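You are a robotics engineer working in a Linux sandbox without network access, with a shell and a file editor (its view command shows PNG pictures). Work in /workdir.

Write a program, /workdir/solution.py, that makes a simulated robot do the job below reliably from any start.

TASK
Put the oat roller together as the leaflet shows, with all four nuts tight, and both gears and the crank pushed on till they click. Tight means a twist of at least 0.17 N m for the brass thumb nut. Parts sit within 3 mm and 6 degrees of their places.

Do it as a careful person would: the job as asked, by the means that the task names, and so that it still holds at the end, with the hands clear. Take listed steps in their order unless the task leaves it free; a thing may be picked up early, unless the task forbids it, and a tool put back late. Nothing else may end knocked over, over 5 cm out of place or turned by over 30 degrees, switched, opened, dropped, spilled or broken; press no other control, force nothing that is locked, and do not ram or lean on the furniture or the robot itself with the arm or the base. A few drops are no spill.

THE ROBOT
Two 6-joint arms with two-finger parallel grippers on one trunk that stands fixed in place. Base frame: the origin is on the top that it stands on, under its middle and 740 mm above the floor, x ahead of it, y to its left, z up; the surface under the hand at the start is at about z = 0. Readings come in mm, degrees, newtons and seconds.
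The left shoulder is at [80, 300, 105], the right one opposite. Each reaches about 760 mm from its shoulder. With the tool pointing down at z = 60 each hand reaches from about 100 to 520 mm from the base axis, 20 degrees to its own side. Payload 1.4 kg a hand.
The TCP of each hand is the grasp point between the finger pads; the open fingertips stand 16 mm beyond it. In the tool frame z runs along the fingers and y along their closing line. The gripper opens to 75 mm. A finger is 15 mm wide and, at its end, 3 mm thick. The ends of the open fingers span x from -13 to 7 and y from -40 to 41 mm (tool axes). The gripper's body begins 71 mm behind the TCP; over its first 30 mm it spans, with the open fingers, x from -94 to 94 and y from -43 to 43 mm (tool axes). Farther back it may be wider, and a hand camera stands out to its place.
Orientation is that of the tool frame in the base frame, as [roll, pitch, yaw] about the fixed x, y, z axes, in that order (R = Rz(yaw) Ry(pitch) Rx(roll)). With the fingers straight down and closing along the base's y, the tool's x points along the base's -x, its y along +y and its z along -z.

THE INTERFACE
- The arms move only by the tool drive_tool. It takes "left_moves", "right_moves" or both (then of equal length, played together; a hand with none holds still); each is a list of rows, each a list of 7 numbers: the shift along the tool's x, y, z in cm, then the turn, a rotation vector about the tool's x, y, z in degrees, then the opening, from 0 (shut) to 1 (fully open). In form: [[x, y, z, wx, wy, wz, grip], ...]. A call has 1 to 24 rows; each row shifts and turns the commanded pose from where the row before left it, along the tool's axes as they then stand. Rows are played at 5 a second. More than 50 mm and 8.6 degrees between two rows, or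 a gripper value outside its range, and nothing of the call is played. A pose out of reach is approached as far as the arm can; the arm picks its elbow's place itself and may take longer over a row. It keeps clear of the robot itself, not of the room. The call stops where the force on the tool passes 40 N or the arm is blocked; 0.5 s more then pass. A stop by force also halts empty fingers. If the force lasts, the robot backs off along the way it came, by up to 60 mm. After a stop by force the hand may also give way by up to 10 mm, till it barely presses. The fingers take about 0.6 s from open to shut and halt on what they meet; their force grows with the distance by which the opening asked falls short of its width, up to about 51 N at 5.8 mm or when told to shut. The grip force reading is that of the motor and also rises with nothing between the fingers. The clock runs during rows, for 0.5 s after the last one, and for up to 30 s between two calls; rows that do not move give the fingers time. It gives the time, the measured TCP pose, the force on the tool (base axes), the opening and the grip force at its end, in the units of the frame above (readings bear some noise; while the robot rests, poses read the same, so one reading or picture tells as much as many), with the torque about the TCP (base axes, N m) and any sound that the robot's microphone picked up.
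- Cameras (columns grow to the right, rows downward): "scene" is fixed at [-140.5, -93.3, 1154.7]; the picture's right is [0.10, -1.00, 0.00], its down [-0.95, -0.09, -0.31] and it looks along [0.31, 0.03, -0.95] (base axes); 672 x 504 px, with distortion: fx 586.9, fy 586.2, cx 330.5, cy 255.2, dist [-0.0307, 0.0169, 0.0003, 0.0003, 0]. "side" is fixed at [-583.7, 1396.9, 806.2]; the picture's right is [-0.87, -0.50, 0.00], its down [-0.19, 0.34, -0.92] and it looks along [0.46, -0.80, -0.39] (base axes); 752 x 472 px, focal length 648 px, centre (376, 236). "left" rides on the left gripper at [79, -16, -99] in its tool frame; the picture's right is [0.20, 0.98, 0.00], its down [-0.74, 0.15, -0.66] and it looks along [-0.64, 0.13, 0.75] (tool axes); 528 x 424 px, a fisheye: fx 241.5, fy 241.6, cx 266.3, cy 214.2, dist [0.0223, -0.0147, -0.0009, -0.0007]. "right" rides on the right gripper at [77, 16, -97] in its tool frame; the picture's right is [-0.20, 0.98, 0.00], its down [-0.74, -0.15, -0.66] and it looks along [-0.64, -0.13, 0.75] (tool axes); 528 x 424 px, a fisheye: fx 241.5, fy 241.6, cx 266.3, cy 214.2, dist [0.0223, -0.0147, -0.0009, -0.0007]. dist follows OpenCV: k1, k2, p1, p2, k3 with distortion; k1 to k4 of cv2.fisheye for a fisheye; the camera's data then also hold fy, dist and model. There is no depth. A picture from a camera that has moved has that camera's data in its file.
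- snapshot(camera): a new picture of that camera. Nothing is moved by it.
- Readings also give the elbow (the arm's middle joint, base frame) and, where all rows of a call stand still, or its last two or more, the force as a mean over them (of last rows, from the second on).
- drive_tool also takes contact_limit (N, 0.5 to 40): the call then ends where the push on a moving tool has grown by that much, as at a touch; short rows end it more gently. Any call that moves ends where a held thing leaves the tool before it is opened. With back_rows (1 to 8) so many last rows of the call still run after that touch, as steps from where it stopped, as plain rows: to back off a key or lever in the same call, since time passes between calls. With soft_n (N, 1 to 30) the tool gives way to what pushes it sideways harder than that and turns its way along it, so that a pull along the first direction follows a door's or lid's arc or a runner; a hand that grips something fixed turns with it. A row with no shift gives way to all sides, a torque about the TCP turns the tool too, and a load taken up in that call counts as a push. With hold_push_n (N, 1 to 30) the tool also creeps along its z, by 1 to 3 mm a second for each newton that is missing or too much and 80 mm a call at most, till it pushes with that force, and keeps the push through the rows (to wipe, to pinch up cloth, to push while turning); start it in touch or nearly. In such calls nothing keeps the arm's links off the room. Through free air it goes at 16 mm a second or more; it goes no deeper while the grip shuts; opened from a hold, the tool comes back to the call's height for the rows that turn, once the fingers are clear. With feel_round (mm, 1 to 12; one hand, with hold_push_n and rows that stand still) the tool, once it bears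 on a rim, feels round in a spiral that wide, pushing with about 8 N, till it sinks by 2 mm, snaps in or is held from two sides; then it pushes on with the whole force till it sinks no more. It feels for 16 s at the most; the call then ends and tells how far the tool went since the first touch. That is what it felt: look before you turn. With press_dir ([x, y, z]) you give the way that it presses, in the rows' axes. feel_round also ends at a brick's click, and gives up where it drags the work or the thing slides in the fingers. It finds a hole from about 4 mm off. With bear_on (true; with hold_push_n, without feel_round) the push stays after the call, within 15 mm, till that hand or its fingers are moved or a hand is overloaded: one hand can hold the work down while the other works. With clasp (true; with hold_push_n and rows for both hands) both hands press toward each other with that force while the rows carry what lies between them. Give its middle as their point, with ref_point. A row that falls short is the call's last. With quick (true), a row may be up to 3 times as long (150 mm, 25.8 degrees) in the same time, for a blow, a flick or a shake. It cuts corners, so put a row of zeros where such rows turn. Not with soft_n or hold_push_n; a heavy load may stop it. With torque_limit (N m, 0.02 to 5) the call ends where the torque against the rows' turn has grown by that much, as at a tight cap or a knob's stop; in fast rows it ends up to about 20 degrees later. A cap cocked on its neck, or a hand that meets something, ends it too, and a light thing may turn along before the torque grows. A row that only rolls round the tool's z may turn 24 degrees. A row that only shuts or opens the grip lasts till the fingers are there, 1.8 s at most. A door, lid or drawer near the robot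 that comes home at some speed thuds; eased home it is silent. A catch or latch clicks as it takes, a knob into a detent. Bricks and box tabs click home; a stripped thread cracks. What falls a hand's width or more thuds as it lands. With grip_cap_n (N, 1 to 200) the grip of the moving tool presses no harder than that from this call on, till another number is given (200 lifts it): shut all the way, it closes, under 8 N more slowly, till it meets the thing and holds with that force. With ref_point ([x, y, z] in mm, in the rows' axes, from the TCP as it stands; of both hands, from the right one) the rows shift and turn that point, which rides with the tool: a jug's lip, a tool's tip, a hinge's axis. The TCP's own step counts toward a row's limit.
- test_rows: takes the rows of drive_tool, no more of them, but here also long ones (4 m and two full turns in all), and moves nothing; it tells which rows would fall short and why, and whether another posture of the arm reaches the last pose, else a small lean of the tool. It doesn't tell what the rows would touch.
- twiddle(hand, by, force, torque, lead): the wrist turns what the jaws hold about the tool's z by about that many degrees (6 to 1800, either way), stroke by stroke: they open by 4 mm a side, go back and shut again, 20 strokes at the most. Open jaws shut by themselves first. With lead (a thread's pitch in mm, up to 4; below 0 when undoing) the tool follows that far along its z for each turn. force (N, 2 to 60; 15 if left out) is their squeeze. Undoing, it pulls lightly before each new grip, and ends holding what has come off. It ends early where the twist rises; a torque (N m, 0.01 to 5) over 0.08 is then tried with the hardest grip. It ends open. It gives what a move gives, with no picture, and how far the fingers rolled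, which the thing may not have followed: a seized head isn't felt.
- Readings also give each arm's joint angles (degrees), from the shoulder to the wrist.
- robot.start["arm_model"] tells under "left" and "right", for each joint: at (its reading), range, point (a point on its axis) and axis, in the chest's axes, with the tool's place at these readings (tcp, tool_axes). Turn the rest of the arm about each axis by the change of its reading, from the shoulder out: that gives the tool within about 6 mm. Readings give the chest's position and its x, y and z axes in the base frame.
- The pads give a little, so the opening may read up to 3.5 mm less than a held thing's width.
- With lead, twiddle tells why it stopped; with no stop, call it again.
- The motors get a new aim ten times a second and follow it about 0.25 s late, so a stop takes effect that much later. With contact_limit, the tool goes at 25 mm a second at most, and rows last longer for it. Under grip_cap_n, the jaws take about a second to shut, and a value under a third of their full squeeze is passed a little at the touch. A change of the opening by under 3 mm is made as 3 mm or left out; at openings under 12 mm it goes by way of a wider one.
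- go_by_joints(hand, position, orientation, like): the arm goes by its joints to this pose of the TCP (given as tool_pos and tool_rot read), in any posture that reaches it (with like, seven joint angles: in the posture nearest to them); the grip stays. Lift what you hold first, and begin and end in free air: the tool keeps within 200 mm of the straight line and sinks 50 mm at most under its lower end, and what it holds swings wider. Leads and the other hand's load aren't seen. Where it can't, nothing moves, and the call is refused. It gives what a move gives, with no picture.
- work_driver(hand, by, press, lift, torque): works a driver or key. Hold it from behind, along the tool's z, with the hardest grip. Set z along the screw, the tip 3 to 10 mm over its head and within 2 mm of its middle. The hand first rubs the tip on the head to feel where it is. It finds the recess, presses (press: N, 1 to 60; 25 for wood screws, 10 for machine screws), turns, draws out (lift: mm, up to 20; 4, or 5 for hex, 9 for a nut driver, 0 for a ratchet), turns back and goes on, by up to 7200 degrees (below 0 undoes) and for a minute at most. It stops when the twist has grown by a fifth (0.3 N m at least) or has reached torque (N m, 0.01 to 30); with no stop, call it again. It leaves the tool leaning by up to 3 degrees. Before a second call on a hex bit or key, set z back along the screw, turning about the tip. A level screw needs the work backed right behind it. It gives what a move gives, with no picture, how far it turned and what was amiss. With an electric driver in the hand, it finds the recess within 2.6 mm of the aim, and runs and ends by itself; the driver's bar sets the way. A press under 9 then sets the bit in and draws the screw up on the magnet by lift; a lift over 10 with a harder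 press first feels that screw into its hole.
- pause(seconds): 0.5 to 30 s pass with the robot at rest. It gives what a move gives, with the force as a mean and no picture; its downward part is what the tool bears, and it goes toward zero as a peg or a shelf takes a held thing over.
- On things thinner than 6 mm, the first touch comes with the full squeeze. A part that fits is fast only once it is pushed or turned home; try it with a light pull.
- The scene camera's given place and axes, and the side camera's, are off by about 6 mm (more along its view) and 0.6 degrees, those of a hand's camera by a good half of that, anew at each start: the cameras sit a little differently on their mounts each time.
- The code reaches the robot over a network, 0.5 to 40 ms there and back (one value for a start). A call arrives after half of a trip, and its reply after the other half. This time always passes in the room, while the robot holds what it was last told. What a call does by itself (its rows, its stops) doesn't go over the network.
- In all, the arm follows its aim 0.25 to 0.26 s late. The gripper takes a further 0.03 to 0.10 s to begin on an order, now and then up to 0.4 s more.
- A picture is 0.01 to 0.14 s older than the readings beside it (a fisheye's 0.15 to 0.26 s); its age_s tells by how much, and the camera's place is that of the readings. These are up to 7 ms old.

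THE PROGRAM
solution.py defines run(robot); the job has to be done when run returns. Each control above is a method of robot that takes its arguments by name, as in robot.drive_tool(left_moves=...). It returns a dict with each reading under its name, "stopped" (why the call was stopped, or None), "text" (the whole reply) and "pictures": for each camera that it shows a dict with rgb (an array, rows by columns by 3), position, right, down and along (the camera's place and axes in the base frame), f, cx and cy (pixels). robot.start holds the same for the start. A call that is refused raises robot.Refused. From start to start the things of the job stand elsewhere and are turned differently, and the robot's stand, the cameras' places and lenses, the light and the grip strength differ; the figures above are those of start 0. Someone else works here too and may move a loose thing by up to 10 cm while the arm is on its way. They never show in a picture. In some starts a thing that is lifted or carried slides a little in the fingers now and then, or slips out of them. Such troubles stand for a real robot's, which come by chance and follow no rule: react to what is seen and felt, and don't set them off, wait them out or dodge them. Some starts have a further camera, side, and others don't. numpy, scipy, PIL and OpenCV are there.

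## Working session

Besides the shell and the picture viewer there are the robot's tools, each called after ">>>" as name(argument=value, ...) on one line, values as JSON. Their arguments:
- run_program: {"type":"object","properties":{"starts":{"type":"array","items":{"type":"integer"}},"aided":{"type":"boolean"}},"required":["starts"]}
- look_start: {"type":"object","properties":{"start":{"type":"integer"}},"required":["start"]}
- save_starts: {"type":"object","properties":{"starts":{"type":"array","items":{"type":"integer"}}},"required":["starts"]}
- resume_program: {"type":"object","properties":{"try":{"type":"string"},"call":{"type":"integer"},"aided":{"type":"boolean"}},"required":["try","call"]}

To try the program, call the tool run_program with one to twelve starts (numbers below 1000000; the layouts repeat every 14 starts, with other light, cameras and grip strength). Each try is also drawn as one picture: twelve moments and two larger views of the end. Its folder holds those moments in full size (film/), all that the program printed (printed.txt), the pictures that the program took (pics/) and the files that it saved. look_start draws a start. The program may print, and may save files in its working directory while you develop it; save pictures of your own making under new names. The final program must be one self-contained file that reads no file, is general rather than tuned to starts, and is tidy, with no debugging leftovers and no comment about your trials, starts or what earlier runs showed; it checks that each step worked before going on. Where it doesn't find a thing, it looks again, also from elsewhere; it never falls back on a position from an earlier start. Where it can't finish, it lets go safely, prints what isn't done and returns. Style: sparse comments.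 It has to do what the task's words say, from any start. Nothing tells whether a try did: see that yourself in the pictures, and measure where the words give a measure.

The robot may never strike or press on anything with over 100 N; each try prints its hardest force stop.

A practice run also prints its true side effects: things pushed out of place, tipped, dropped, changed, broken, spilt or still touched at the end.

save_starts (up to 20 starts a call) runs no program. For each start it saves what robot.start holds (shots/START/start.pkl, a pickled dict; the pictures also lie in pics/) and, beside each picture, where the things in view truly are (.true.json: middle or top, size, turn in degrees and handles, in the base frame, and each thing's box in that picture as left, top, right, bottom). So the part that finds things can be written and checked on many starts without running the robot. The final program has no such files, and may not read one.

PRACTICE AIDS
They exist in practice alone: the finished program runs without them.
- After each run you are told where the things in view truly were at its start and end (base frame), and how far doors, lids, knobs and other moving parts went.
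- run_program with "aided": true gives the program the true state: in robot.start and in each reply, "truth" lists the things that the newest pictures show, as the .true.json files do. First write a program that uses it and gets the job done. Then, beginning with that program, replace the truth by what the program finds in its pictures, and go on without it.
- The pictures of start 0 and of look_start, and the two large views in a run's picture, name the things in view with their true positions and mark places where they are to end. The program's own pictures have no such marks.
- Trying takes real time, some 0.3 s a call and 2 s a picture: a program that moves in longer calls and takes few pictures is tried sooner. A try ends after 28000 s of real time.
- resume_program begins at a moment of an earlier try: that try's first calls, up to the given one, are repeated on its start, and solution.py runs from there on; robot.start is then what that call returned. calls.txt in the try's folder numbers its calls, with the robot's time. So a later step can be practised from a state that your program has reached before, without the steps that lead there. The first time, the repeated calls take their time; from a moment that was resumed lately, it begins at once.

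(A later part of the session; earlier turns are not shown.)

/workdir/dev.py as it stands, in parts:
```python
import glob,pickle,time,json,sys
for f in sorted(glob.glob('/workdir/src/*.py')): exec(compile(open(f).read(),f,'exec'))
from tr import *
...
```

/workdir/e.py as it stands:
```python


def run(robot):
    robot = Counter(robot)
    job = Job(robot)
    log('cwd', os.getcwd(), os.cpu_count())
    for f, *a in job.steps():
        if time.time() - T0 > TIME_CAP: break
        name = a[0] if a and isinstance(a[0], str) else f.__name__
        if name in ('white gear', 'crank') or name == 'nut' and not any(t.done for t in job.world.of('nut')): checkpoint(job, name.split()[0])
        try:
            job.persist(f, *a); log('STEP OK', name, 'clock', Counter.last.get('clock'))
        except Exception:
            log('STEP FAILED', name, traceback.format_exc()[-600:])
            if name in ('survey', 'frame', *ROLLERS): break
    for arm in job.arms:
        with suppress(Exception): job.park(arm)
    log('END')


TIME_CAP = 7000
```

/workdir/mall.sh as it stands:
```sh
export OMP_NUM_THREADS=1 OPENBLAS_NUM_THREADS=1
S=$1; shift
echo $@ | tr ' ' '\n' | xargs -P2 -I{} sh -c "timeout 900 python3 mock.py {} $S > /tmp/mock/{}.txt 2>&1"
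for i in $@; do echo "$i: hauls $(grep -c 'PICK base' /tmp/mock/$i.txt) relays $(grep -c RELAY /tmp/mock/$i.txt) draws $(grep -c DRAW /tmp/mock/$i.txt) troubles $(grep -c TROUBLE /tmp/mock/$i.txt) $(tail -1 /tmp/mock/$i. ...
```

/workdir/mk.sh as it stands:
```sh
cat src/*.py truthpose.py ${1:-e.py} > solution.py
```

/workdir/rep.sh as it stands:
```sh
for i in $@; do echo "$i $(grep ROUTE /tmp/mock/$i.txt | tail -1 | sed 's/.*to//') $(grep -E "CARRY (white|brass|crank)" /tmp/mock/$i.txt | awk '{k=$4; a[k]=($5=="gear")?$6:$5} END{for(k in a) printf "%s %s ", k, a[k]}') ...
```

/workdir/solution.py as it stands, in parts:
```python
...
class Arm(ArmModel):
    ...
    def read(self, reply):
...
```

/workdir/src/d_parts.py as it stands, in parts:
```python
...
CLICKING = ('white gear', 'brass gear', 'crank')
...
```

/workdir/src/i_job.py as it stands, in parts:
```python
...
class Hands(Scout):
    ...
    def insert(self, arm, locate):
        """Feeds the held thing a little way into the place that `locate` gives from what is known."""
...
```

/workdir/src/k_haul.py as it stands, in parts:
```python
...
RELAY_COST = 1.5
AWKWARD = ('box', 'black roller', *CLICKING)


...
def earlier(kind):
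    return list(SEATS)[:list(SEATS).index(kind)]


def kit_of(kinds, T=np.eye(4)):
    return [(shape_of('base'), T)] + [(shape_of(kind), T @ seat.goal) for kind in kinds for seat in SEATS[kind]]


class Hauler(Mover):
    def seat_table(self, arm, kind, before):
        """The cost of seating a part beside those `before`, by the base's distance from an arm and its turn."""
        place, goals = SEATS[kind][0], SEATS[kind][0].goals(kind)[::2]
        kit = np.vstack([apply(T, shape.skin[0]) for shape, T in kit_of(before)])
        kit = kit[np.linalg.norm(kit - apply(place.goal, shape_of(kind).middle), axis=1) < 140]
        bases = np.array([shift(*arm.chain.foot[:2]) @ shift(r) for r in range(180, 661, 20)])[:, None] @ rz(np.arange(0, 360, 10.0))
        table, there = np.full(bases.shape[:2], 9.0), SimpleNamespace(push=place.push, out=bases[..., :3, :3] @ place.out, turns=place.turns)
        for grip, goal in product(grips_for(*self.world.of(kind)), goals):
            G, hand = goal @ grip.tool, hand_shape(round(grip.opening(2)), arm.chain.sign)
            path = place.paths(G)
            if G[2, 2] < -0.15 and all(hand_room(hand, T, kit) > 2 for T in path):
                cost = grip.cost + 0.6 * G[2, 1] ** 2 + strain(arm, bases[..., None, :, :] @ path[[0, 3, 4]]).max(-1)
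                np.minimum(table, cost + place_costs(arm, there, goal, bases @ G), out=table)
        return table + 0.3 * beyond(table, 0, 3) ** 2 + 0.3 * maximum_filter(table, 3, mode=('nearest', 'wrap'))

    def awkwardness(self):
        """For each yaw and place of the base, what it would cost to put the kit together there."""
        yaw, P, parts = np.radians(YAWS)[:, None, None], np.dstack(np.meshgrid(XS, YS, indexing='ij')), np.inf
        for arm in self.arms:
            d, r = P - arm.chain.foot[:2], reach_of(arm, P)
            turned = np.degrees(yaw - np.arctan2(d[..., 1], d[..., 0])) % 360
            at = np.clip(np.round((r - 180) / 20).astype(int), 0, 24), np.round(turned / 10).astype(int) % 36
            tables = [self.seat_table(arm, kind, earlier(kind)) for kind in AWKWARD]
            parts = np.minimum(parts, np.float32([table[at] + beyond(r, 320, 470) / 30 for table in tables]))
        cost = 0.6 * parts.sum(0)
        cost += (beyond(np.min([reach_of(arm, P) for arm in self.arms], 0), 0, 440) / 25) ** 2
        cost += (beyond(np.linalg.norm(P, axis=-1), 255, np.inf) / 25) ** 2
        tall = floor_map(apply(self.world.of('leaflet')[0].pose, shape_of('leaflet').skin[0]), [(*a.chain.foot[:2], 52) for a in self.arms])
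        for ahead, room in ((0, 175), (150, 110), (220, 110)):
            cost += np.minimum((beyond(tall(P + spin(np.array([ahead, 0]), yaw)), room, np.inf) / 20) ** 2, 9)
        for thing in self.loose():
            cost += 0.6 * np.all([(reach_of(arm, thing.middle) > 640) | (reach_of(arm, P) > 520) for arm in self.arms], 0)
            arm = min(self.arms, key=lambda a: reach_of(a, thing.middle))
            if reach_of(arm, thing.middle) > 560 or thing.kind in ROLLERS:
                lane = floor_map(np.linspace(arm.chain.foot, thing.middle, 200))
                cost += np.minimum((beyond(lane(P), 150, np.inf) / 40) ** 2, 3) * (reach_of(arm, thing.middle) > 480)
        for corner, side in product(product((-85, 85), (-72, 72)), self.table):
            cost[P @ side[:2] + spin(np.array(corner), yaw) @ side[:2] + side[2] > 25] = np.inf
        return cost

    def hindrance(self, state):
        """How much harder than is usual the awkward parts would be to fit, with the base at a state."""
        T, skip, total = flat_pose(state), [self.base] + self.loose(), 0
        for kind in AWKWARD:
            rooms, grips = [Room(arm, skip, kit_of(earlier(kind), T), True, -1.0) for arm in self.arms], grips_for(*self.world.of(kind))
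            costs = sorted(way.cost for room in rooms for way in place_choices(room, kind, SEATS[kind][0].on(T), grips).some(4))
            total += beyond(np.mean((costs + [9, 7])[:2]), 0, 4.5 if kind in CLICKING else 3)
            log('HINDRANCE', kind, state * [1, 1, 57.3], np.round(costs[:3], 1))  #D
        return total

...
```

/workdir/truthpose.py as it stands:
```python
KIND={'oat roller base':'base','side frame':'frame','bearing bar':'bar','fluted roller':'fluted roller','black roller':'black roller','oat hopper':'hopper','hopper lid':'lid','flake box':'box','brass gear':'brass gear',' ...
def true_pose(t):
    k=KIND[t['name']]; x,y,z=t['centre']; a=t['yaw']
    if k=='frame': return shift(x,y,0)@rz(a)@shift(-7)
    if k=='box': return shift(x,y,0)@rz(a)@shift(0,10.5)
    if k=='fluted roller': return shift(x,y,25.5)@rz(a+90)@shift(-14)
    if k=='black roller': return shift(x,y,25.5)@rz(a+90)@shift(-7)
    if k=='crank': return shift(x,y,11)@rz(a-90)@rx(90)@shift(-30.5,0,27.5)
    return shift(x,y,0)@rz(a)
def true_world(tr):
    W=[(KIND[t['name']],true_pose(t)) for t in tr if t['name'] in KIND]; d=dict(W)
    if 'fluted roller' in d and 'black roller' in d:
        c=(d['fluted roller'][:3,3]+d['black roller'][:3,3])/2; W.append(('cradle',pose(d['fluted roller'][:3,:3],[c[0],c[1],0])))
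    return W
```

```bash
cd /workdir; export OMP_NUM_THREADS=1 OPENBLAS_NUM_THREADS=1; python3 - <<'E'
import sys; sys.path.insert(0,'/workdir'); from ed import *
sub('src/k_haul.py',"AWKWARD = ('box', 'black roller', *CLICKING)\n","AWKWARD = ('box', *CLICKING)\n")
sub('src/k_haul.py',"for kind in AWKWARD:\n            rooms","for kind in ('black roller', *AWKWARD):\n            rooms")
sub('src/k_haul.py',"def seat_table(self, arm, kind, before):","def seat_table(self, arm, kind):")
sub('src/k_haul.py',"The cost of seating a part beside those `before`, by","The cost of seating a part, by")
sub('src/k_haul.py',"in kit_of(before)])","in kit_of(earlier(kind))])")
sub('src/k_haul.py',"self.seat_table(arm, kind, earlier(kind))","self.seat_table(arm, kind)")
E
time sh mall.sh 5 0 1 2 3 4 5 6 7 8 9 10 11 12 13; sh rep.sh 0 1 2 3 4 5 6 7 8 9 10 11 12 13
```

```text
0: hauls 5 relays 4 draws 0 troubles 0 DONE pics 171 rows 3625 calls 396 cpu 60
1: hauls 2 relays 2 draws 0 troubles 0 DONE pics 147 rows 3320 calls 344 cpu 46
2: hauls 5 relays 10 draws 0 troubles 0 DONE pics 207 rows 4382 calls 475 cpu 51
3: hauls 3 relays 6 draws 0 troubles 0 DONE pics 175 rows 3865 calls 408 cpu 62
4: hauls 2 relays 5 draws 0 troubles 0 DONE pics 165 rows 3580 calls 384 cpu 45
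5: hauls 2 relays 4 draws 0 troubles 0 DONE pics 159 rows 3423 calls 366 cpu 52
6: hauls 3 relays 9 draws 5 troubles 0 DONE pics 209 rows 4267 calls 476 cpu 55
7: hauls 6 relays 6 draws 0 troubles 0 DONE pics 187 rows 4017 calls 435 cpu 51
8: hauls 4 relays 11 draws 7 troubles 0 DONE pics 229 rows 4594 calls 513 cpu 83
9: hauls 4 relays 6 draws 2 troubles 0 DONE pics 185 rows 3912 calls 424 cpu 58
10: hauls 4 relays 7 draws 5 troubles 0 DONE pics 201 rows 4112 calls 453 cpu 61
11: hauls 4 relays 7 draws 4 troubles 0 DONE pics 198 rows 4195 calls 452 cpu 64
12: hauls 3 relays 10 draws 7 troubles 0 DONE pics 220 rows 4386 calls 486 cpu 69
13: hauls 4 relays 4 draws 4 troubles 0 DONE pics 180 rows 3886 calls 419 cpu 56
0  [ 331.28  -66.   -163.01] 6.4 6.1 [] white 3.5 crank 2.5 brass 2.4  14.99  [ 40.  -0. -55.] 
1  [ 343.34  146.26 -144.56] 8.0 6.1 [] white 1.6 crank 2.3 brass 1.5  14.99  [ 40.  -0. -55.] 
2  [ 355.08  -66.74 -161.64] 6.7 6.1 [] white 3.0 crank 2.2 brass 2.3  14.99  [ 40.  -0. -55.] 
3  [ 346.06  -86.93 -162.53] 7.3 6.1 [] white 3.2 crank 2.3 brass 2.5  15.00  [ 40.  -0. -55.] 
4  [ 368.95    9.76 -155.61] 6.1 6.1 [] white 2.6 crank 2.2 brass 2.0  14.99  [ 40.  -0. -55.] 
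5  [ 365.52    4.61 -129.67] 7.3 6.1 [] white 2.0 crank 3.2 brass 2.9  37.49  [ 40.  -0. -55.] 
6  [ 461.45 -119.05 -158.11] 10.8 7.5 [] white 1.9 crank 3.4 brass 2.6  30.00  [ 40.  -0. -55.] 
7  [ 346.86   -8.32 -146.72] 7.6 6.7 [] white 2.9 crank 2.2 brass 2.2  15.00  [ 40.  -0. -55.] 
8  [ 331.47  -82.3  -162.96] 8.2 8.2 [] white 2.4 crank 2.3 brass 2.2  14.99  [ 40.  -0. -55.] 
9  [ 374.9   -59.7  -172.42] 7.5 6.8 [] white 2.3 crank 2.5 brass 1.9  22.49  [ 40.  -0. -55.] 
10  [ 371.31  -48.74 -159.59] 7.5 7.3 [] white 2.7 crank 2.2 brass 2.2  14.99  [ 40.  -0. -55.] 
11  [ 334.82  -82.07 -171.13] 9.5 9.1 [] white 1.4 crank 2.8 brass 2.9  22.49  [ 40.  -0. -55.] 
12  [ 285.69   36.69 -120.48] 9.5 8.3 [] white 2.5 crank 2.1 brass 2.8  22.50  [ 40.  -0. -55.] 
13  [ 376.54   32.81 -175.81] 8.3 7.9 [] white 1.4 crank 3.3 brass 1.7  30.00  [ 40.  -0. -55.] 
real	6m52.895s
user	13m23.547s
sys	0m7.147s
```

```bash
cd /workdir; rm -rf /tmp/src_r2; cp -r src /tmp/src_r2; sh mk.sh e.py; python3 -c "import ast;ast.parse(open('solution.py').read())"; cat lg.sh
```

```text
# lg.sh RUN FROM TO [all]: compact log between two call numbers
awk -v a=$2 -v b=$3 '$1 ~ /^[0-9]+$/ && $1>=a && $1<=b {$2=""; print}' runs/$1/log.txt | { if [ -z "$4" ]; then grep -vE "  look|  scene|settle|  ! .\"stopped in"; else cat; fi; } | sed -E 's/([0-9]\.[0-9]{2})[0-9]+/\1/g; s/stopped in row [0-9]+ \([a-z]+ hand\)://; s/the force on the tool changed.*/CONTACT/' | cut -c1-${W:-200}
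```

>>> run_program(starts=[44,45,65,69], aided=true)

```text
start 44: the program ran to its end; ended at 4466 s after 2026 calls; force stops 0; side effects: none; picture: runs/025_start44/film.png
truly, at the start (base frame, mm): oat roller base middle [230.0, -333.0, 62.0], turned -63.0 degrees; side frame middle [411.0, -301.0, 41.0], turned 164.0 degrees; bearing bar middle [491.0, 61.0, 11.0], turned -33.0 degrees; side frame middle [162.0, -134.0, 41.0], turned 101.0 degrees; bearing bar middle [190.0, -7.0, 11.0], turned -65.0 degrees; fluted roller middle [274.0, -544.0, 26.0], turned 172.0 degrees; black roller middle [334.0, -545.0, 26.0], turned 172.0 degrees; oat hopper middle [528.0, -543.0, 38.0], turned 63.0 degrees; hopper lid middle [464.0, -728.0, 17.0], turned 178.0 degrees; flake box middle [448.0, -84.0, 20.0], turned 50.0 degrees; brass gear middle [54.0, -605.0, 6.0], turned -77.0 degrees; white gear middle [103.0, -523.0, 6.0], turned -141.0 degrees; roller crank middle [206.0, -777.0, 11.0], turned 5.0 degrees; brass thumb nut middle [300.0, -186.0, 8.0], turned -15.0 degrees; brass thumb nut middle [330.0, -20.0, 8.0], turned 141.0 degrees; brass thumb nut middle [157.0, 86.0, 8.0], turned 179.0 degrees
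truly, at the end (base frame, mm): oat roller base middle [362.0, -90.0, 62.0], turned -170.0 degrees; side frame middle [317.0, -99.0, 61.0], turned -170.0 degrees; bearing bar middle [401.0, -82.0, 112.0], turned 9.0 degrees; side frame middle [408.0, -81.0, 61.0], turned 11.0 degrees; bearing bar middle [324.0, -96.0, 112.0], turned -171.0 degrees; fluted roller middle [346.0, -77.0, 96.0], turned 100.0 degrees; black roller middle [358.0, -107.0, 96.0], turned 101.0 degrees; oat hopper middle [528.0, -543.0, 38.0], turned 63.0 degrees; hopper lid middle [464.0, -728.0, 17.0], turned 178.0 degrees; flake box middle [362.0, -79.0, 40.0], turned -169.0 degrees; brass gear middle [54.0, -605.0, 6.0], turned -77.0 degrees; white gear middle [292.0, -119.0, 38.0], turned 101.0 degrees; roller crank middle [206.0, -777.0, 11.0], turned 5.0 degrees; brass thumb nut middle [408.0, -125.0, 119.0], turned -13.0 degrees; brass thumb nut middle [394.0, -42.0, 119.0], turned 151.0 degrees; brass thumb nut middle [331.0, -138.0, 119.0], turned 119.0 degrees

start 45: the program ran to its end; ended at 1746 s after 966 calls; force stops 0; side effects: none; picture: runs/025_start45/film.png
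truly, at the start (base frame, mm): oat roller base middle [371.0, -335.0, 62.0], turned 164.0 degrees; side frame middle [186.0, -350.0, 41.0], turned 126.0 degrees; bearing bar middle [456.0, 66.0, 11.0], turned 79.0 degrees; side frame middle [130.0, -116.0, 41.0], turned -37.0 degrees; bearing bar middle [298.0, -109.0, 11.0], turned -16.0 degrees; fluted roller middle [251.0, -536.0, 26.0], turned 168.0 degrees; black roller middle [311.0, -542.0, 26.0], turned 168.0 degrees; oat hopper middle [421.0, -506.0, 38.0], turned 13.0 degrees; hopper lid middle [600.0, -564.0, 17.0], turned -8.0 degrees; flake box middle [440.0, -118.0, 20.0], turned 157.0 degrees; brass gear middle [102.0, -506.0, 6.0], turned 124.0 degrees; white gear middle [424.0, -619.0, 6.0], turned -175.0 degrees; roller crank middle [338.0, -805.0, 11.0], turned -13.0 degrees; brass thumb nut middle [330.0, 28.0, 8.0], turned 180.0 degrees; brass thumb nut middle [151.0, -253.0, 8.0], turned -53.0 degrees; brass thumb nut middle [337.0, 144.0, 8.0], turned -15.0 degrees
truly, at the end (base frame, mm): oat roller base middle [382.0, -82.0, 62.0], turned -161.0 degrees; side frame middle [338.0, -96.0, 61.0], turned -161.0 degrees; bearing bar middle [345.0, -94.0, 112.0], turned 19.0 degrees; side frame middle [426.0, -68.0, 61.0], turned 18.0 degrees; bearing bar middle [421.0, -70.0, 112.0], turned 19.0 degrees; fluted roller middle [365.0, -71.0, 96.0], turned 107.0 degrees; black roller middle [382.0, -99.0, 96.0], turned 108.0 degrees; oat hopper middle [383.0, -82.0, 150.0], turned 17.0 degrees; hopper lid middle [382.0, -83.0, 198.0], turned 17.0 degrees; flake box middle [379.0, -74.0, 40.0], turned -161.0 degrees; brass gear middle [326.0, -83.0, 96.0], turned 107.0 degrees; white gear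 middle [336.0, -114.0, 96.0], turned 108.0 degrees; roller crank middle [290.0, -95.0, 69.0], turned -72.0 degrees; brass thumb nut middle [332.0, -54.0, 119.0], turned 137.0 degrees; brass thumb nut middle [433.0, -109.0, 119.0], turned 12.0 degrees; brass thumb nut middle [406.0, -30.0, 119.0], turned -51.0 degrees

start 65: the program ran to its end; ended at 1785 s after 958 calls; force stops 0; side effects: none; picture: runs/025_start65/film.png
truly, at the start (base frame, mm): oat roller base middle [326.0, -174.0, 62.0], turned 47.0 degrees; side frame middle [182.0, -135.0, 41.0], turned 143.0 degrees; bearing bar middle [111.0, 118.0, 11.0], turned 112.0 degrees; side frame middle [152.0, 21.0, 41.0], turned 99.0 degrees; bearing bar middle [-33.0, 142.0, 11.0], turned 92.0 degrees; fluted roller middle [496.0, -417.0, 26.0], turned -102.0 degrees; black roller middle [501.0, -357.0, 26.0], turned -102.0 degrees; oat hopper middle [586.0, -119.0, 38.0], turned 56.0 degrees; hopper lid middle [696.0, -259.0, 17.0], turned -120.0 degrees; flake box middle [470.0, -24.0, 20.0], turned 129.0 degrees; brass gear middle [399.0, -307.0, 6.0], turned 88.0 degrees; white gear middle [511.0, -211.0, 6.0], turned 2.0 degrees; roller crank middle [720.0, -446.0, 11.0], turned 10.0 degrees; brass thumb nut middle [348.0, 155.0, 8.0], turned 108.0 degrees; brass thumb nut middle [261.0, 263.0, 8.0], turned 36.0 degrees; brass thumb nut middle [348.0, 57.0, 8.0], turned -180.0 degrees
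truly, at the end (base frame, mm): oat roller base middle [387.0, -72.0, 62.0], turned -151.0 degrees; side frame middle [348.0, -95.0, 61.0], turned -150.0 degrees; bearing bar middle [353.0, -92.0, 112.0], turned 29.0 degrees; side frame middle [428.0, -49.0, 61.0], turned 30.0 degrees; bearing bar middle [421.0, -52.0, 112.0], turned -150.0 degrees; fluted roller middle [369.0, -64.0, 96.0], turned 120.0 degrees; black roller middle [391.0, -89.0, 96.0], turned 120.0 degrees; oat hopper middle [387.0, -73.0, 150.0], turned 30.0 degrees; hopper lid middle [387.0, -73.0, 198.0], turned -150.0 degrees; flake box middle [385.0, -63.0, 40.0], turned -150.0 degrees; brass gear middle [333.0, -86.0, 96.0], turned -60.0 degrees; white gear middle [348.0, -114.0, 96.0], turned 120.0 degrees; roller crank middle [301.0, -104.0, 69.0], turned -59.0 degrees; brass thumb nut middle [333.0, -55.0, 119.0], turned 14.0 degrees; brass thumb nut middle [442.0, -90.0, 119.0], turned -4.0 degrees; brass thumb nut middle [401.0, -17.0, 119.0], turned 146.0 degrees

start 69: the program ran to its end; ended at 1751 s after 940 calls; force stops 0; side effects: none; picture: runs/025_start69/film.png
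truly, at the start (base frame, mm): oat roller base middle [498.0, -59.0, 62.0], turned 46.0 degrees; side frame middle [263.0, -83.0, 41.0], turned -118.0 degrees; bearing bar middle [269.0, -317.0, 11.0], turned -127.0 degrees; side frame middle [119.0, -17.0, 41.0], turned -48.0 degrees; bearing bar middle [89.0, 105.0, 11.0], turned 144.0 degrees; fluted roller middle [455.0, -325.0, 26.0], turned -118.0 degrees; black roller middle [477.0, -269.0, 26.0], turned -118.0 degrees; oat hopper middle [684.0, -110.0, 38.0], turned 40.0 degrees; hopper lid middle [742.0, -273.0, 17.0], turned 1.0 degrees; flake box middle [389.0, 45.0, 20.0], turned 142.0 degrees; brass gear middle [555.0, -212.0, 6.0], turned 144.0 degrees; white gear middle [323.0, -260.0, 6.0], turned -14.0 degrees; roller crank middle [760.0, -437.0, 11.0], turned 54.0 degrees; brass thumb nut middle [166.0, -163.0, 8.0], turned -11.0 degrees; brass thumb nut middle [188.0, 325.0, 8.0], turned 95.0 degrees; brass thumb nut middle [189.0, 65.0, 8.0], turned 16.0 degrees
truly, at the end (base frame, mm): oat roller base middle [383.0, 49.0, 62.0], turned -170.0 degrees; side frame middle [337.0, 41.0, 61.0], turned -170.0 degrees; bearing bar middle [423.0, 55.0, 112.0], turned 10.0 degrees; side frame middle [430.0, 57.0, 61.0], turned 10.0 degrees; bearing bar middle [345.0, 41.0, 112.0], turned 10.0 degrees; fluted roller middle [369.0, 63.0, 96.0], turned 99.0 degrees; black roller middle [381.0, 32.0, 96.0], turned 99.0 degrees; oat hopper middle [384.0, 49.0, 150.0], turned 9.0 degrees; hopper lid middle [385.0, 49.0, 198.0], turned 9.0 degrees; flake box middle [382.0, 57.0, 40.0], turned -169.0 degrees; brass gear middle [328.0, 56.0, 96.0], turned -81.0 degrees; white gear middle [333.0, 24.0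, 96.0], turned -81.0 degrees; roller crank middle [292.0, 49.0, 69.0], turned -81.0 degrees; brass thumb nut middle [414.0, 97.0, 119.0], turned 19.0 degrees; brass thumb nut middle [338.0, 83.0, 119.0], turned 105.0 degrees; brass thumb nut middle [352.0, 1.0, 119.0], turned -17.0 degrees
```

View /workdir/runs/025_start45/film.png

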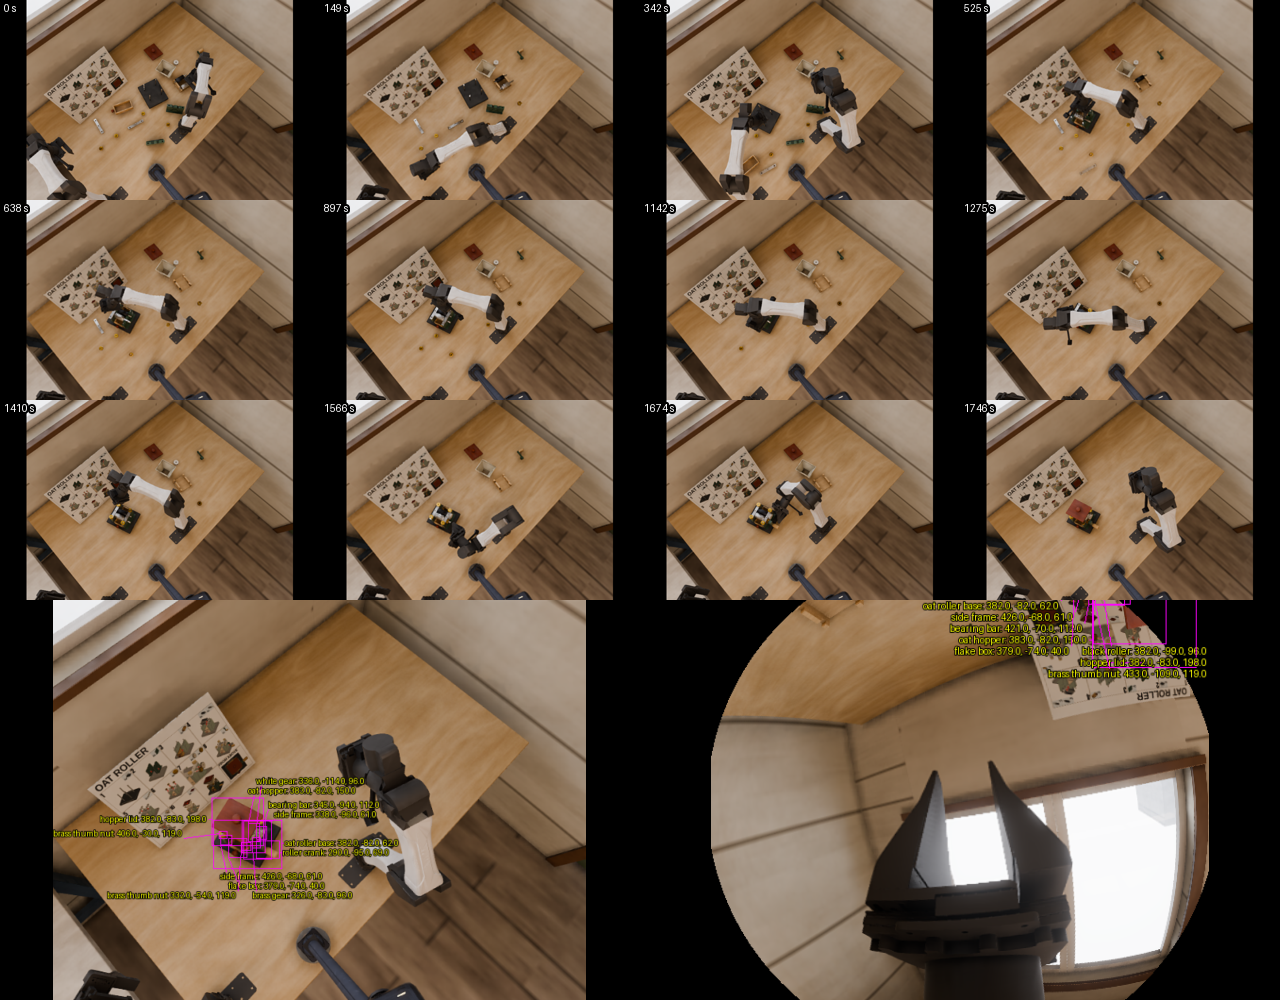

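```bash
cd /workdir; for s in 44 45 65 69; do echo == $s; grep -E "STEP|TROUBLE|GONE" runs/025_start$s/log.txt | cut -c1-140 | awk '/STEP OK/{printf "%s:%s(%s) ", $1,$5,$NF; next}{print ""; print}' | head -40; echo; done
```

```text
== 44
21:survey(73.5) 136:bring_base(286.6) 163:frame(328.8) 210:frame(399.9) 257:box(470.2) 309:fluted(545.6) 331:black(583.0) 357:bar(623.0) 396:bar(675.0) 451:nut(795.4) 512:nut(920.6) 600:nut(1083.9) 663:nut(1218.8) 
801 3262 TROUBLE Trouble('the white gear does not go in') 

803 3270 TROUBLE Trouble('the white gear does not go in') 

804 3277 TROUBLE Trouble('the white gear does not go in') 

808 3290 GONE white gear True None [ 277. -119.   99.]

849 3397 TROUBLE Trouble('not found: white gear') 

850 3401 GONE white gear True None [ 277. -119.   99.]

891 3515 TROUBLE Trouble('not found: white gear') 

892 3519 GONE white gear True None [ 277. -119.   99.]

933 3626 TROUBLE Trouble('not found: white gear') 

934 3631 GONE white gear True None [ 277. -119.   98.]

975 3748 TROUBLE Trouble('not found: white gear') 

976 3753 GONE white gear True None [ 277. -119.   98.]

1017 3881 TROUBLE Trouble('not found: white gear') 

1017 3881 STEP FAILED white gear s.goal[:3, 3], p) for p in taken)])

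1018 3885 GONE white gear True None [ 277. -119.   98.]

1059 4014 TROUBLE Trouble('not found: white gear') 

1060 4018 GONE white gear True None [ 277. -119.   98.]

1101 4132 TROUBLE Trouble('not found: white gear') 

1102 4138 GONE white gear True None [ 277. -119.   98.]

1143 4262 TROUBLE Trouble('not found: white gear') 

== 45
26:survey(85.1) 
127 400 TROUBLE Trouble('the base is not where it was') 

129 404 GONE base True None [403. -80.  64.]
162:bring_base(342.0) 194:frame(387.6) 240:frame(458.2) 267:box(496.8) 289:fluted(530.3) 333:black(604.9) 396:bar(708.5) 
476 1481 TROUBLE Trouble('the bar does not sit right') 
500:bar(896.7) 563:nut(1022.5) 622:nut(1141.8) 690:nut(1274.6) 750:nut(1409.8) 795:white(1485.5) 852:brass(1574.7) 902:crank(1655.1) 914:hang(1673.2) 941:hopper(1709.0) 965:lid(1742.2) 
== 65
14:survey(43.5) 92:bring_base(220.8) 119:frame(263.9) 168:frame(331.8) 198:box(372.9) 238:fluted(438.5) 286:black(520.3) 317:bar(563.6) 345:bar(606.4) 399:nut(729.7) 459:nut(859.2) 584:nut(1066.8) 651:nut(1203.2) 
714 2908 TROUBLE Trouble('the left arm was stopped on its way: out of reach') 

722 2931 TROUBLE Trouble('the left arm was stopped on its way: out of reach') 

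730 2954 TROUBLE Trouble('the left arm was stopped on its way: out of reach') 

738 2981 TROUBLE Trouble('the left arm was stopped on its way: out of reach') 

746 3003 TROUBLE Trouble('the left arm was stopped on its way: out of reach') 

754 3028 TROUBLE Trouble('the left arm was stopped on its way: out of reach') 

755 3029 STEP FAILED white gear , 18), 30, opening)

792 3192 TROUBLE Trouble('the left arm was stopped on its way: out of reach') 

796 3200 TROUBLE Trouble('the left arm was stopped on its way: out of reach') 

800 3209 TROUBLE Trouble('the left arm was stopped on its way: out of reach') 

804 3219 TROUBLE Trouble('the left arm was stopped on its way: out of reach') 

808 3229 TROUBLE Trouble('the left arm was stopped on its way: out of reach') 

812 3240 TROUBLE Trouble('the left arm was stopped on its way: out of reach') 

813 3240 STEP FAILED brass gear , 18), 30, opening)
880:crank(1673.5) 886:hang(1685.0) 912:hopper(1721.9) 957:lid(1779.3) 
== 69
16:survey(48.0) 
20 122 TROUBLE Trouble('the box is not where it was') 

22 126 GONE box True None [394.  46.  20.]

30 144 TROUBLE Trouble('the box is not where it was') 

32 147 GONE box True None [344. -20.  20.]
114:bring_base(249.4) 144:frame(290.1) 173:frame(330.6) 213:box(398.0) 
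242 738 TROUBLE Trouble('the fluted roller slipped out of the fingers') 

244 741 GONE fluted roller True None [246. -64.   0.]
272:fluted(492.5) 313:black(564.5) 347:bar(625.2) 376:bar(667.4) 427:nut(790.9) 489:nut(923.1) 551:nut(1062.5) 608:nut(1186.7) 
628 2649 TROUBLE Trouble('a pose is out of reach') 
700:white(1362.9) 758:brass(1471.2) 851:crank(1622.6) 857:hang(1632.2) 884:hopper(1667.7) 939:lid(1746.2) 
```

```bash
cd /workdir; W=170 sh lg.sh 025_start45 500 563; echo; grep -E "  more|tighten" runs/025_start{44,45,65,69}/log.txt 2>/dev/null | cut -c10-140 | sed 's/log.txt//; s/stopped in row.*torque/STOP/' | head -5
```

```text
500  TRUTH base [382. -82.] -161 bar[ 38.9 -0.7 113. ]-180 bar[-39.8 1. 113. ]179
500  STEP OK bar clock 896.7
500  CHECKPOINT nut call 500
501  TRUTH differs ['lid [ 600. -564.]', 'brass gear [ 102. -506.]', 'white gear [ 424. -619.]', 'crank [ 318. -769.]', 'nut [ 151. -253.]']
501  FETCH nut [1.4, 1.4, 1.5] [0.7, 0.8, 0.8]
501  PICK nut right [172. 48. 0.] tool z [ 0.13 0.22 -0.97] x [-0.48 -0.84 -0.26] centre [ 0. 0. 11.] cost 0.37 1.37 6
509  closed 22.4 for 23.5 rel [-0. 0.2 0. 0.2 0.2 -0.3]
511  in hand [-0. -0.2 0. 1.3 0. 0.4] 0.99 F [ 0.15 0.27 -1.71] [ 0.05 -0.02 -0.04]
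511  CARRY nut 0.5 tool z [ 0.22 0.14 -0.96]
513  in hand [ 0. -2.1 -0. 1.5 0. 0.5] 0.96 F [1.38 0.81 0.59] [ 0. -0.01 -0.02]
515  in hand [-0. -2.1 0. 1.5 0. 0.7] 0.89 F [ 0.64 0.81 -0.37] [-0.02 0. -0.04]
517  bite [0. 0.] left 6.8 of 12.0 F [1.37 0.37 0.71] [-0.03 0.07 0. ] off [-0.1 0.1 -0.1 0. 0.6 6.8] None
518  slide 0 F [2.47 1.22 6.65] [ 0.03 -0.06 0.01] off [-0. -0.1 -0.1 0.1 0.8 6.5]  CONTACT
521  inspect [0.94 0.92 0.93 0.93]
521  MISFIT nut 0.91 [6.5 0.2 0.1 0.1] [-0.1 -0.1 -0. 0.2 0.1 6.5]
521  MISFIT nut 0.91 [6.5 0.2 0.1 0.1] [-0.1 -0.1 -0. 0.2 0.1 6.5]
521  MISFIT nut 0.91 [6.5 0.2 0.1 0.1] [-0.1 -0.1 -0. 0.2 0.1 6.5]
521  MISFIT nut 0.91 [6.5 0.2 0.1 0.1] [-0.1 -0.1 -0. 0.2 0.1 6.5]
521  ARC right 19 [-0. 0. -1.]
530  stroke 180.0 None 0.05 21.9 15.8 [-3.9 -1.8 0.8]
531  stroke 360.0 None 0.06 21.9 14.8 [ 3. 1.7 -1.1]
532  stroke 540.0 None 0.07 21.9 15.2 [-4.4 -1.3 -0.8]
533  stroke 720.0 None 0.06 21.9 9.7 [-0.4 -0.6 0.1]
534  stroke 900.0 None 0.08 21.9 10.0 [-4.9 -2.6 1.2]
535  stroke 1080.0 None 0.03 21.9 9.8 [ 3.9 1.1 -0.4]
536  stroke 1260.0 None 0.07 21.9 9.4 [5.8 0.8 1.6]
537  stroke 1440.0 None 0.04 21.9 9.9 [-3.2 -1.4 0.4]
538  stroke 1620.0 None 0.05 21.9 10.1 [ 2.5 -0.4 2.7]
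539  stroke 1800.0 None 0.04 21.9 10.3 [-2.1 -1.1 -0.7]
540  stroke 1960.0 None 0.09 21.9 10.2 [3.7 1. 1.2]
545  tighten None 0.02 22.7 [1.9 0.6 2.2] 18
549  ! [' the torque grew by the amount asked; the commanded pose is now the measured one']
549  tighten  the torque grew by the amount asked; the commanded pose is now the measured one -0.10 22.7 [2.2 2.1 2.8] 4
550  more 4 0.13 22.7 [-3.6 -3.7 0. ]
551  more 9 -0.04 22.1 [2.7 1.8 2.4]
552  more 14 -0.03 21.3 [-1.3 0.3 1. ]
556  ! [' the torque grew by the amount asked; the commanded pose is now the measured one']
556  tighten  the torque grew by the amount asked; the commanded pose is now the measured one -0.07 21.1 [1.5 2.6 2.2] 2
557  more 4 0.32 21.1 [-4.2 -4. -0.2]
558  more 9 0.29 21.1 [0.8 0.3 1.6]
559  more 14 0.39 21.3 [-1.5 -2.3 0.2]
562  inspect [0.9 0.87 0.87 0.87]
562  MISFIT nut 0.86 [0.7 0.1 0.3 0.3] [-0.2 0.2 -0. -0.1 0.1 0.7]
562  MISFIT nut 0.86 [0.7 0.1 0.3 0.3] [-0.2 0.2 -0. -0.1 0.1 0.7]
562  MISFIT nut 0.86 [0.7 0.1 0.3 0.3] [-0.2 0.2 -0. -0.1 0.1 0.7]
563  TRUTH base [382. -82.] -161 nut[ 13.4 -120.9 8. ]-19
563  STEP OK nut clock 1022.5

start44/:440 1485 tighten None 0.06411800086873413 21.4 [4.2 2.7 2.7] 18
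start44/:444 1505 tighten STOP grew by the amount asked; the commanded pose is now the 
start44/:445 1508   more 4 0.19756265086060226 21.4 [-1.7 -2.4 -0.5]
start44/:446 1511   more 9 0.31165895648525643 21.4 [-4.3 -2.  -0.3]
start44/:447 1514   more 14 0.38208399935038373 21.4 [1.  1.  1.9]
```

```bash
cd /workdir; W=190 sh lg.sh 025_start45 750 914
```

```text
750  TRUTH base [382. -82.] -161 nut[ 38.2 -42.8 119. ]-62 nut[-39.4 42.1 119. ]173 nut[-39.6 -41.4 119. ]110
750  STEP OK nut clock 1409.8
750  CHECKPOINT white call 750
751  TRUTH differs ['lid [ 600. -564.]', 'brass gear [ 102. -506.]', 'white gear [ 424. -619.]', 'crank [ 318. -769.]']
751  FETCH white gear [3.9] [2.5, 2.5, 3.1]
751  PICK white gear right [ 411. -612. -0.] tool z [ 0.22 0.13 -0.97] x [0.84 0.48 0.26] centre [0. 0. 9.] cost 0.37 3.95 6
759  closed 34.0 for 35 rel [-0. 0.1 0.2 0.4 0.4 -0.3]
761  in hand [-0. -0.1 -0. -0.2 0.1 0.1] 0.56 F [-0.16 -0.04 -0.97] [ 0. -0.04 -0.03]
761  CARRY white gear 2.7 tool z [ 1. 0.06 -0.07]
764  in hand [-0.1 2. -0.1 -1. -0.1 -0.6] 0.54 F [-0.01 -0.57 -0.4 ] [ 0.01 -0.06 -0.01]
766  in hand [ 0.2 2. 0.3 -3.2 -0.7 4.6] 0.62 F [-1.28 -0.61 1.09] [ 0.01 -0.04 0. ]
768  in hand [ 0. 9.7 0.1 -4. -0.5 5. ] 0.62 F [-1.06 -1.57 1.06] [ 0.02 0.04 -0.01]
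775  bite [0. 0.] left 11.9 of 12 F [-1.66 1.08 0.06] [-0.04 0.02 -0.02] off [ 0.3 -0.2 0.3 0.1 -0.4 11.9]  CONTACT
778  in hand [ 0.6 9.3 -0.3 -4.2 -0.5 5.4] 0.56 F [ 1.03 0.25 -1.47] [0.05 0.03 0.03]
782  bite [1.2 0. ] left 5.5 of 12 F [-3.33 -0.7 -1.36] [ 0.02 0.02 -0.01] off [ 0. -0.5 0.5 0.8 0.4 5.5] None
783  slide 0 F [-6.26 -1.9 0.35] [0.02 0.02 0.08] off [ 0.2 -0.5 0.6 1.4 0.9 5.1] None
784  push 6 F 10.6 [-10.5 -1.82 -2.31] [ 0.02 -0.04 0.02] off [-2.05 -2.83 0.38] 1.2 False
785  push 12 F 13.0 [-12.33 -4.03 -3.2 ] [-0.01 -0.02 -0.07] off [-1.66 -2.43 0.97] 0.9 False
786  ! ['heard: snap']
786  push 18 F 17.2 [-16.16 -5.85 -3.26] [ 0.01 0.01 -0.11] off [-0.73 -1.62 0.91] 0.8 True
790  inspect [0.52 0.48 0.47 0.48]
790  MISFIT white gear 0.60 [2.9 1. 0.7 0.8] [-0.3 -0.7 0.1 1. -0.2 2.9]
794  inspect [0.71 0.58 0.64 0.67]
794  MISFIT white gear 0.68 [0.4 0.3 5.7 5.7] [ 3.4 4.6 -0. -0. 0.3 0.4]
794  MISFIT white gear 0.68 [0.4 0.3 5.7 5.7] [ 3.4 4.6 -0. -0. 0.3 0.4]
794  MISFIT white gear 0.68 [0.4 0.3 5.7 5.7] [ 3.4 4.6 -0. -0. 0.3 0.4]
795  TRUTH base [382. -82.] -161 whi[53.9 15.3 96. ]-91
795  STEP OK white gear clock 1485.5
796  TRUTH differs ['lid [ 600. -564.]', 'brass gear [ 102. -506.]', 'crank [ 318. -769.]']
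796  FETCH brass gear [3.2] [2.5, 2.5, 2.6]
796  PICK brass gear right [ 89. -497. -0.] tool z [ 0.25 -0.07 -0.97] x [ 0.93 -0.25 0.26] centre [0. 0. 9.] cost 0.37 3.18 6
810  closed 25.7 for 27.5 rel [ 0.2 0.2 0.1 -0.4 0.1 -0.8]
812  in hand [-0.2 1.3 -0.1 -0.4 -0.1 -0.4] 0.63 F [-0.03 -0.45 -1.5 ] [-0.03 0.01 0.02]
812  CARRY brass gear 2.1 tool z [ 0.99 0.06 -0.14]
815  in hand [-0.5 1.5 -0.4 -0.8 -0.2 0.2] 0.52 F [-0.83 -0.02 0.73] [-0.02 -0.03 0. ]
817  in hand [-0.5 1.1 -0.4 -1. -0.2 0.8] 0.47 F [-0.67 -0.63 0.28] [ 0.02 -0.03 0. ]
824  bite [0. 0.] left 25.2 of 26 F [-1.87 2.38 0.67] [-0.03 0.03 -0.07] off [-0.1 -0.2 0.5 1.5 1.1 25.2]  CONTACT
827  in hand [-0.7 1.3 -0.5 -1.2 -0.3 1.1] 0.50 F [ 0.98 0.26 -0.96] [0.03 0.03 0.05]
830  bite [1.2 0. ] left 25.3 of 26 F [-1.98 1.71 1.47] [-0.03 0. -0.06] off [ 0.1 -0.4 0.2 1.5 1.6 25.3]  CONTACT
833  in hand [-0.7 1.6 -0.6 -1.4 -0.3 1.5] 0.49 F [-0.14 0.02 0.88] [0. 0.01 0.02]
840  bite [-1.2 0. ] left 18.8 of 26 F [ 0.12 -2.58 0.03] [ 0.02 0.01 -0.02] off [ 0. -0.1 -0.1 2. -0.5 18.8] None
841  slide 0 F [-1.12 -1.67 0.11] [-0.02 0. -0.03] off [ 0.3 -0.2 -0.2 1.5 0. 2.6] None
842  push 6 F 5.5 [-5.15 -2.07 -1.12] [-0.05 0.01 -0.06] off [-0.72 -1.62 0.13] 0.6 False
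843  push 12 F 12.1 [-10.98 -5.29 -2.06] [ 0.05 0.02 -0.03] off [ 0.09 -1.52 0.75] 0.6 False
844  ! ['heard: snap']
844  push 18 F 13.4 [-12.59 -4.6 -1.83] [-0.09 0.05 -0.1 ] off [ 0.5 -1.3 1.1] 0.8 True
848  inspect [0.57 0.41 0.49 0.5 ]
848  MISFIT brass gear 0.53 [0.3 0.3 0.2 0.2] [ 0.1 0.1 0. 0.3 -0. 0.3]
851  inspect [0.74 0.74 0.73 0.72]
851  MISFIT brass gear 0.74 [0.1 0.9 1.1 1.1] [ 0.5 -1. -0. 0.9 -0.2 0.1]
851  MISFIT brass gear 0.74 [0.1 0.9 1.1 1.1] [ 0.5 -1. -0. 0.9 -0.2 0.1]
851  MISFIT brass gear 0.74 [0.1 0.9 1.1 1.1] [ 0.5 -1. -0. 0.9 -0.2 0.1]
852  TRUTH base [382. -82.] -161 bra[ 53.3 -17.3 96. ]-91
852  STEP OK brass gear clock 1574.7
852  CHECKPOINT crank call 852
853  TRUTH differs ['lid [ 600. -564.]', 'crank [ 318. -769.]']
853  FETCH crank [] [3.4, 3.5, 4.6]
853  RELAY crank [ 324. -798. 11.] 2 4 [158. 87.]
853  PICK crank right [ 304. -762. 11.] tool z [ 0.49 -0.11 -0.87] x [-0.84 0.2 -0.5 ] centre [ 14. -0. -24.] cost 0.78 2.65 6
860  closed 5.4 for 6 rel [-0.3 0. -0.2 -0.8 0.1 -1.3]
862  in hand [-0.4 0. 0.1 -0.2 -0. -1.4] 0.87 F [-2.13 5.11 -2.04] [-0.01 -0.01 0. ]
862  CARRY crank 0.8 tool z [ 0.44 0.23 -0.87]
865  in hand [-0.4 -0.1 0.2 -0.2 -0. -1.4] 0.90 F [-0.43 1.11 -0.24] [ 0. 0.04 -0.04]
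871  FETCH crank [4.6] [3.4, 3.5, 4.6]
871  PICK crank right [158. 87. 11.] tool z [-0.12 0.23 -0.97] x [ 0.43 -0.86 -0.26] centre [ 40. -0. -55.] cost 1.07 4.57 6
879  closed 20.8 for 22 rel [ 0.1 0.1 -0.1 -0.3 -0.1 0.1]
881  in hand [ 0.1 -0. 0.1 -0.3 -0. -0.1] 0.89 F [ 0.25 -0.2 -1.89] [ 0. -0.04 0.05]
881  CARRY crank 2.3 tool z [-0.04 0.97 -0.25]
884  in hand [-0. 0.4 0.3 -0.3 -0. -0.1] 0.76 F [ 1.72 -0.78 -1.93] [-0.01 -0.02 0. ]
886  in hand [ 0. 0.4 0.3 -0.3 0. -0.1] 0.74 F [-1.69 0.11 0.25] [-0.02 -0.01 0.02]
893  bite [0. 0.] left 6.0 of 13 F [-3.24 1.08 0.9 ] [ 0.03 0. -0.03] off [-0.4 0. 0.1 6. 0.6 0.6] None
894  slide 0 F [-2.48 -0.16 -0.47] [ 0.04 -0.06 -0.04] off [-0.3 0.1 0.1 2.5 0.8 0.8] None
895  push 6 F 8.8 [-7.73 -4.79 -0.01] [ 0.13 -0.38 0.07] off [-0.01 -1.04 -0.45] 0.3 False
896  push 12 F 9.6 [-8.31 -5.53 -1.08] [ 0.22 -0.43 0.16] off [ 0.82 -0.98 -0.77] 0.3 False
897  ! ['heard: snap']
897  push 18 F 14.7 [-13.25 -6.8 -0.82] [ 0.15 -0.58 0.3 ] off [ 3.39 -1.32 -1.26] 1.3 True
901  inspect [0.7 0.68 0.67 0.67 0.66 0.66]
901  MISFIT crank 0.66 [ 1.1 0.6 0.6 14.9] [14.9 0.1 -0.6 1.1 0.5 0.2]
901  MISFIT crank 0.66 [ 1.1 0.6 0.6 14.9] [14.9 0.1 -0.6 1.1 0.5 0.2]
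901  MISFIT crank 0.66 [ 1.1 0.6 0.6 14.9] [14.9 0.1 -0.6 1.1 0.5 0.2]
902  TRUTH base [382. -82.] -161 cra[ 91.6 -10.4 70. ]89
902  STEP OK crank clock 1655.1
902  SWING 14.86
902  POISE right 1.32 [-0.21 0.95 -0.24] [ 0.3 -0.95 0. ]
908  inspect [0.91 0.88 0.88 0.88 0.89 0.88]
908  MISFIT crank 0.88 [0.5 0.3 1.1 3.4] [ 3.2 -0.5 -0.9 0.5 0.3 0.1]
908  SWING 3.21
908  POISE right 1.33 [-0.19 0.95 -0.24] [ 0.28 -0.96 0. ]
914  inspect [0.87 0.84 0.84 0.83 0.84 0.83]
914  MISFIT crank 0.83 [0.4 0.4 0.7 2.1] [ 2. -0.4 -0.6 0.4 0.3 0.2]
914  SWING 1.96
914  STEP OK hang clock 1673.2
```

```bash
cd /workdir; W=170 sh lg.sh 025_start44 663 809 | grep -v "in hand" ; W=170 sh lg.sh 025_start44 663 809 | grep "in hand" | cut -c1-70 | head -24
```

```text
663  TRUTH base [362. -90.] -170 nut[-39.2 42.5 119. ]157 nut[-39.8 -41.7 119. ]-39 nut[ 38.9 41.9 119. ]-72
663  STEP OK nut clock 1218.8
663  CHECKPOINT white call 663
664  FETCH white gear [4.1] [2.3, 2.4, 2.9]
664  PICK white gear right [ 97. -526. -0.] tool z [-0.22 -0.13 -0.97] x [-0.84 -0.48 0.26] centre [0. 0. 9.] cost 0.37 4.07 6
674  closed 33.7 for 35 rel [ 0.1 -0. -0.1 0.3 -0.3 -0.7]
676  CARRY white gear 3.2 tool z [ 0.91 0.33 -0.26]
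679  CARRY white gear 4.1 tool z [ 0.93 0.27 -0.25]
690  bite [0. 0.] left 7.3 of 12 F [-1.31 -0.5 2.44] [-0.03 0.03 0. ] off [-0.4 0.5 0.2 -1.9 -2.1 7.3]  CONTACT
700  bite [1.2 0. ] left 8.4 of 12 F [-1.45 -0.32 5.57] [-0.06 0.06 0.02] off [-0.3 1.4 0.2 -1.9 -2.9 8.4]  CONTACT
710  bite [-1.2 0. ] left 8.3 of 12 F [0.4 3.33 2.12] [-0.03 0.01 0. ] off [-0.4 0.8 0.2 -2.5 -2.1 8.3]  CONTACT
720  bite [0. 0.] left 8.6 of 12 F [-0.58 0.08 4.65] [-0.1 0.04 0.02] off [-0.5 1. 0.2 -2.2 -2.5 8.6]  CONTACT
730  bite [0. 1.] left 8.5 of 12 F [-1.79 1.2 3.5 ] [-0.05 0.04 -0.01] off [-0.7 1.2 0.4 -2.3 -2.5 8.5]  CONTACT
740  bite [ 0. -1.] left 8.5 of 12 F [-2.75 -0.9 3.59] [-0.04 0. 0. ] off [-0.4 0.8 -0.1 -1.5 -3.1 8.5]  CONTACT
750  bite [2.4 0. ] left 8.9 of 12 F [-4.37 -2.65 8.56] [-0.06 0.03 0.02] off [-0.4 1.4 0.5 -1.4 -3.2 8.9]  CONTACT
760  bite [-2.4 0. ] left 8.2 of 12 F [-2.35 1.65 1.9 ] [-0.01 -0.02 -0.03] off [-0.5 0.2 0.1 -2.8 -2. 8.2]  CONTACT
770  bite [1.4 1.2] left 9.0 of 12 F [-0.46 -1.38 3.62] [-0.01 0.08 0. ] off [-0.5 1. 0.9 -2.6 -2.5 9. ]  CONTACT
780  bite [-1.4 -1.2] left 8.8 of 12 F [-0.8 0.28 2.84] [ 0.04 0. -0.02] off [-0.2 0.3 0.7 -2.3 -2.8 8.8]  CONTACT
790  bite [ 1.4 -1.2] left 8.6 of 12 F [-0.24 1.95 2.71] [-0.02 0.06 0. ] off [-0.5 0.9 0.4 -1.6 -3.2 8.6]  CONTACT
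800  bite [-1.4 1.2] left 8.6 of 12 F [-0.53 1.74 3.45] [-0.07 0.05 -0.04] off [-0.6 0.3 0.6 -2.7 -2.3 8.6]  CONTACT
801  TROUBLE Trouble('the white gear does not go in')
803  TROUBLE Trouble('the white gear does not go in')
804  TROUBLE Trouble('the white gear does not go in')
808  GONE white gear True None [ 277. -119. 99.]
809  find white gear --
676  in hand [-0.1 2.6 -0.1 0.5 -0. -0.1] 0.50 F [ 0.13 -0.11 -1.64] [
679  in hand [-1.1 0.5 -1.2 -2.2 -0.6 3.2] 0.56 F [ 0.22 0.85 -0.18] [
681  in hand [-1.1 0.5 -1.2 -2.8 -0.7 4.1] 0.61 F [-0.28 -0.8 -0.78] [
683  in hand [-1.1 0.5 -1.2 -3.3 -0.8 4.8] 0.58 F [-1.61 -0.32 -0.73] 
693  in hand [-1.2 0.6 -1.2 -3.5 -0.9 5.4] 0.60 F [ 1.63 1.92 -1.95] [
703  in hand [-1.3 0.7 -1.4 -3.6 -0.9 5.7] 0.60 F [-0.06 -0.86 -0.55] 
713  in hand [-1.5 0.8 -1.6 -3.6 -0.9 6. ] 0.57 F [ 1.7 2.03 -1.87] [-
723  in hand [-1.5 0.8 -1.6 -3.6 -0.9 6.2] 0.57 F [ 2. 1.95 -0.78] [-0
733  in hand [-1.5 1. -1.6 -3.7 -1. 6.2] 0.56 F [ 2.61 2.02 -0.58] [0.
743  in hand [-1.5 1.1 -1.6 -3.8 -1. 6.4] 0.56 F [ 1.21 0. -2.72] [ 0.
753  in hand [-1.5 1.1 -1.6 -3.9 -1. 6.5] 0.54 F [ 0.03 -0.99 0.63] [-
763  in hand [-1.5 1.4 -1.6 -3.9 -1. 6.6] 0.58 F [ 0.51 0.95 -3.39] [ 
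773  in hand [-1.5 1.2 -1.6 -3.9 -1. 6.7] 0.57 F [ 2.12 1.4 -0.3 ] [-0
783  in hand [-1.5 1.3 -1.6 -4. -1. 6.8] 0.56 F [ 1.09 -0.1 -0.97] [-0
793  in hand [-1.5 1.4 -1.6 -4. -1. 6.9] 0.55 F [-0.11 -1.4 -1.24] [-0
803  in hand [-1.5 2.3 -1.7 -4.1 -1. 7. ] 0.57 F [1.46 0.76 0. ] [-0.0
804  in hand [-1.7 2. -1.9 -4.2 -1. 7.1] 0.58 F [1.46 0.76 0. ] [-0.02
805  in hand [-1.7 2.1 -1.9 -4.2 -1. 7.1] 0.55 F [1.46 0.76 0. ] [-0.0
```

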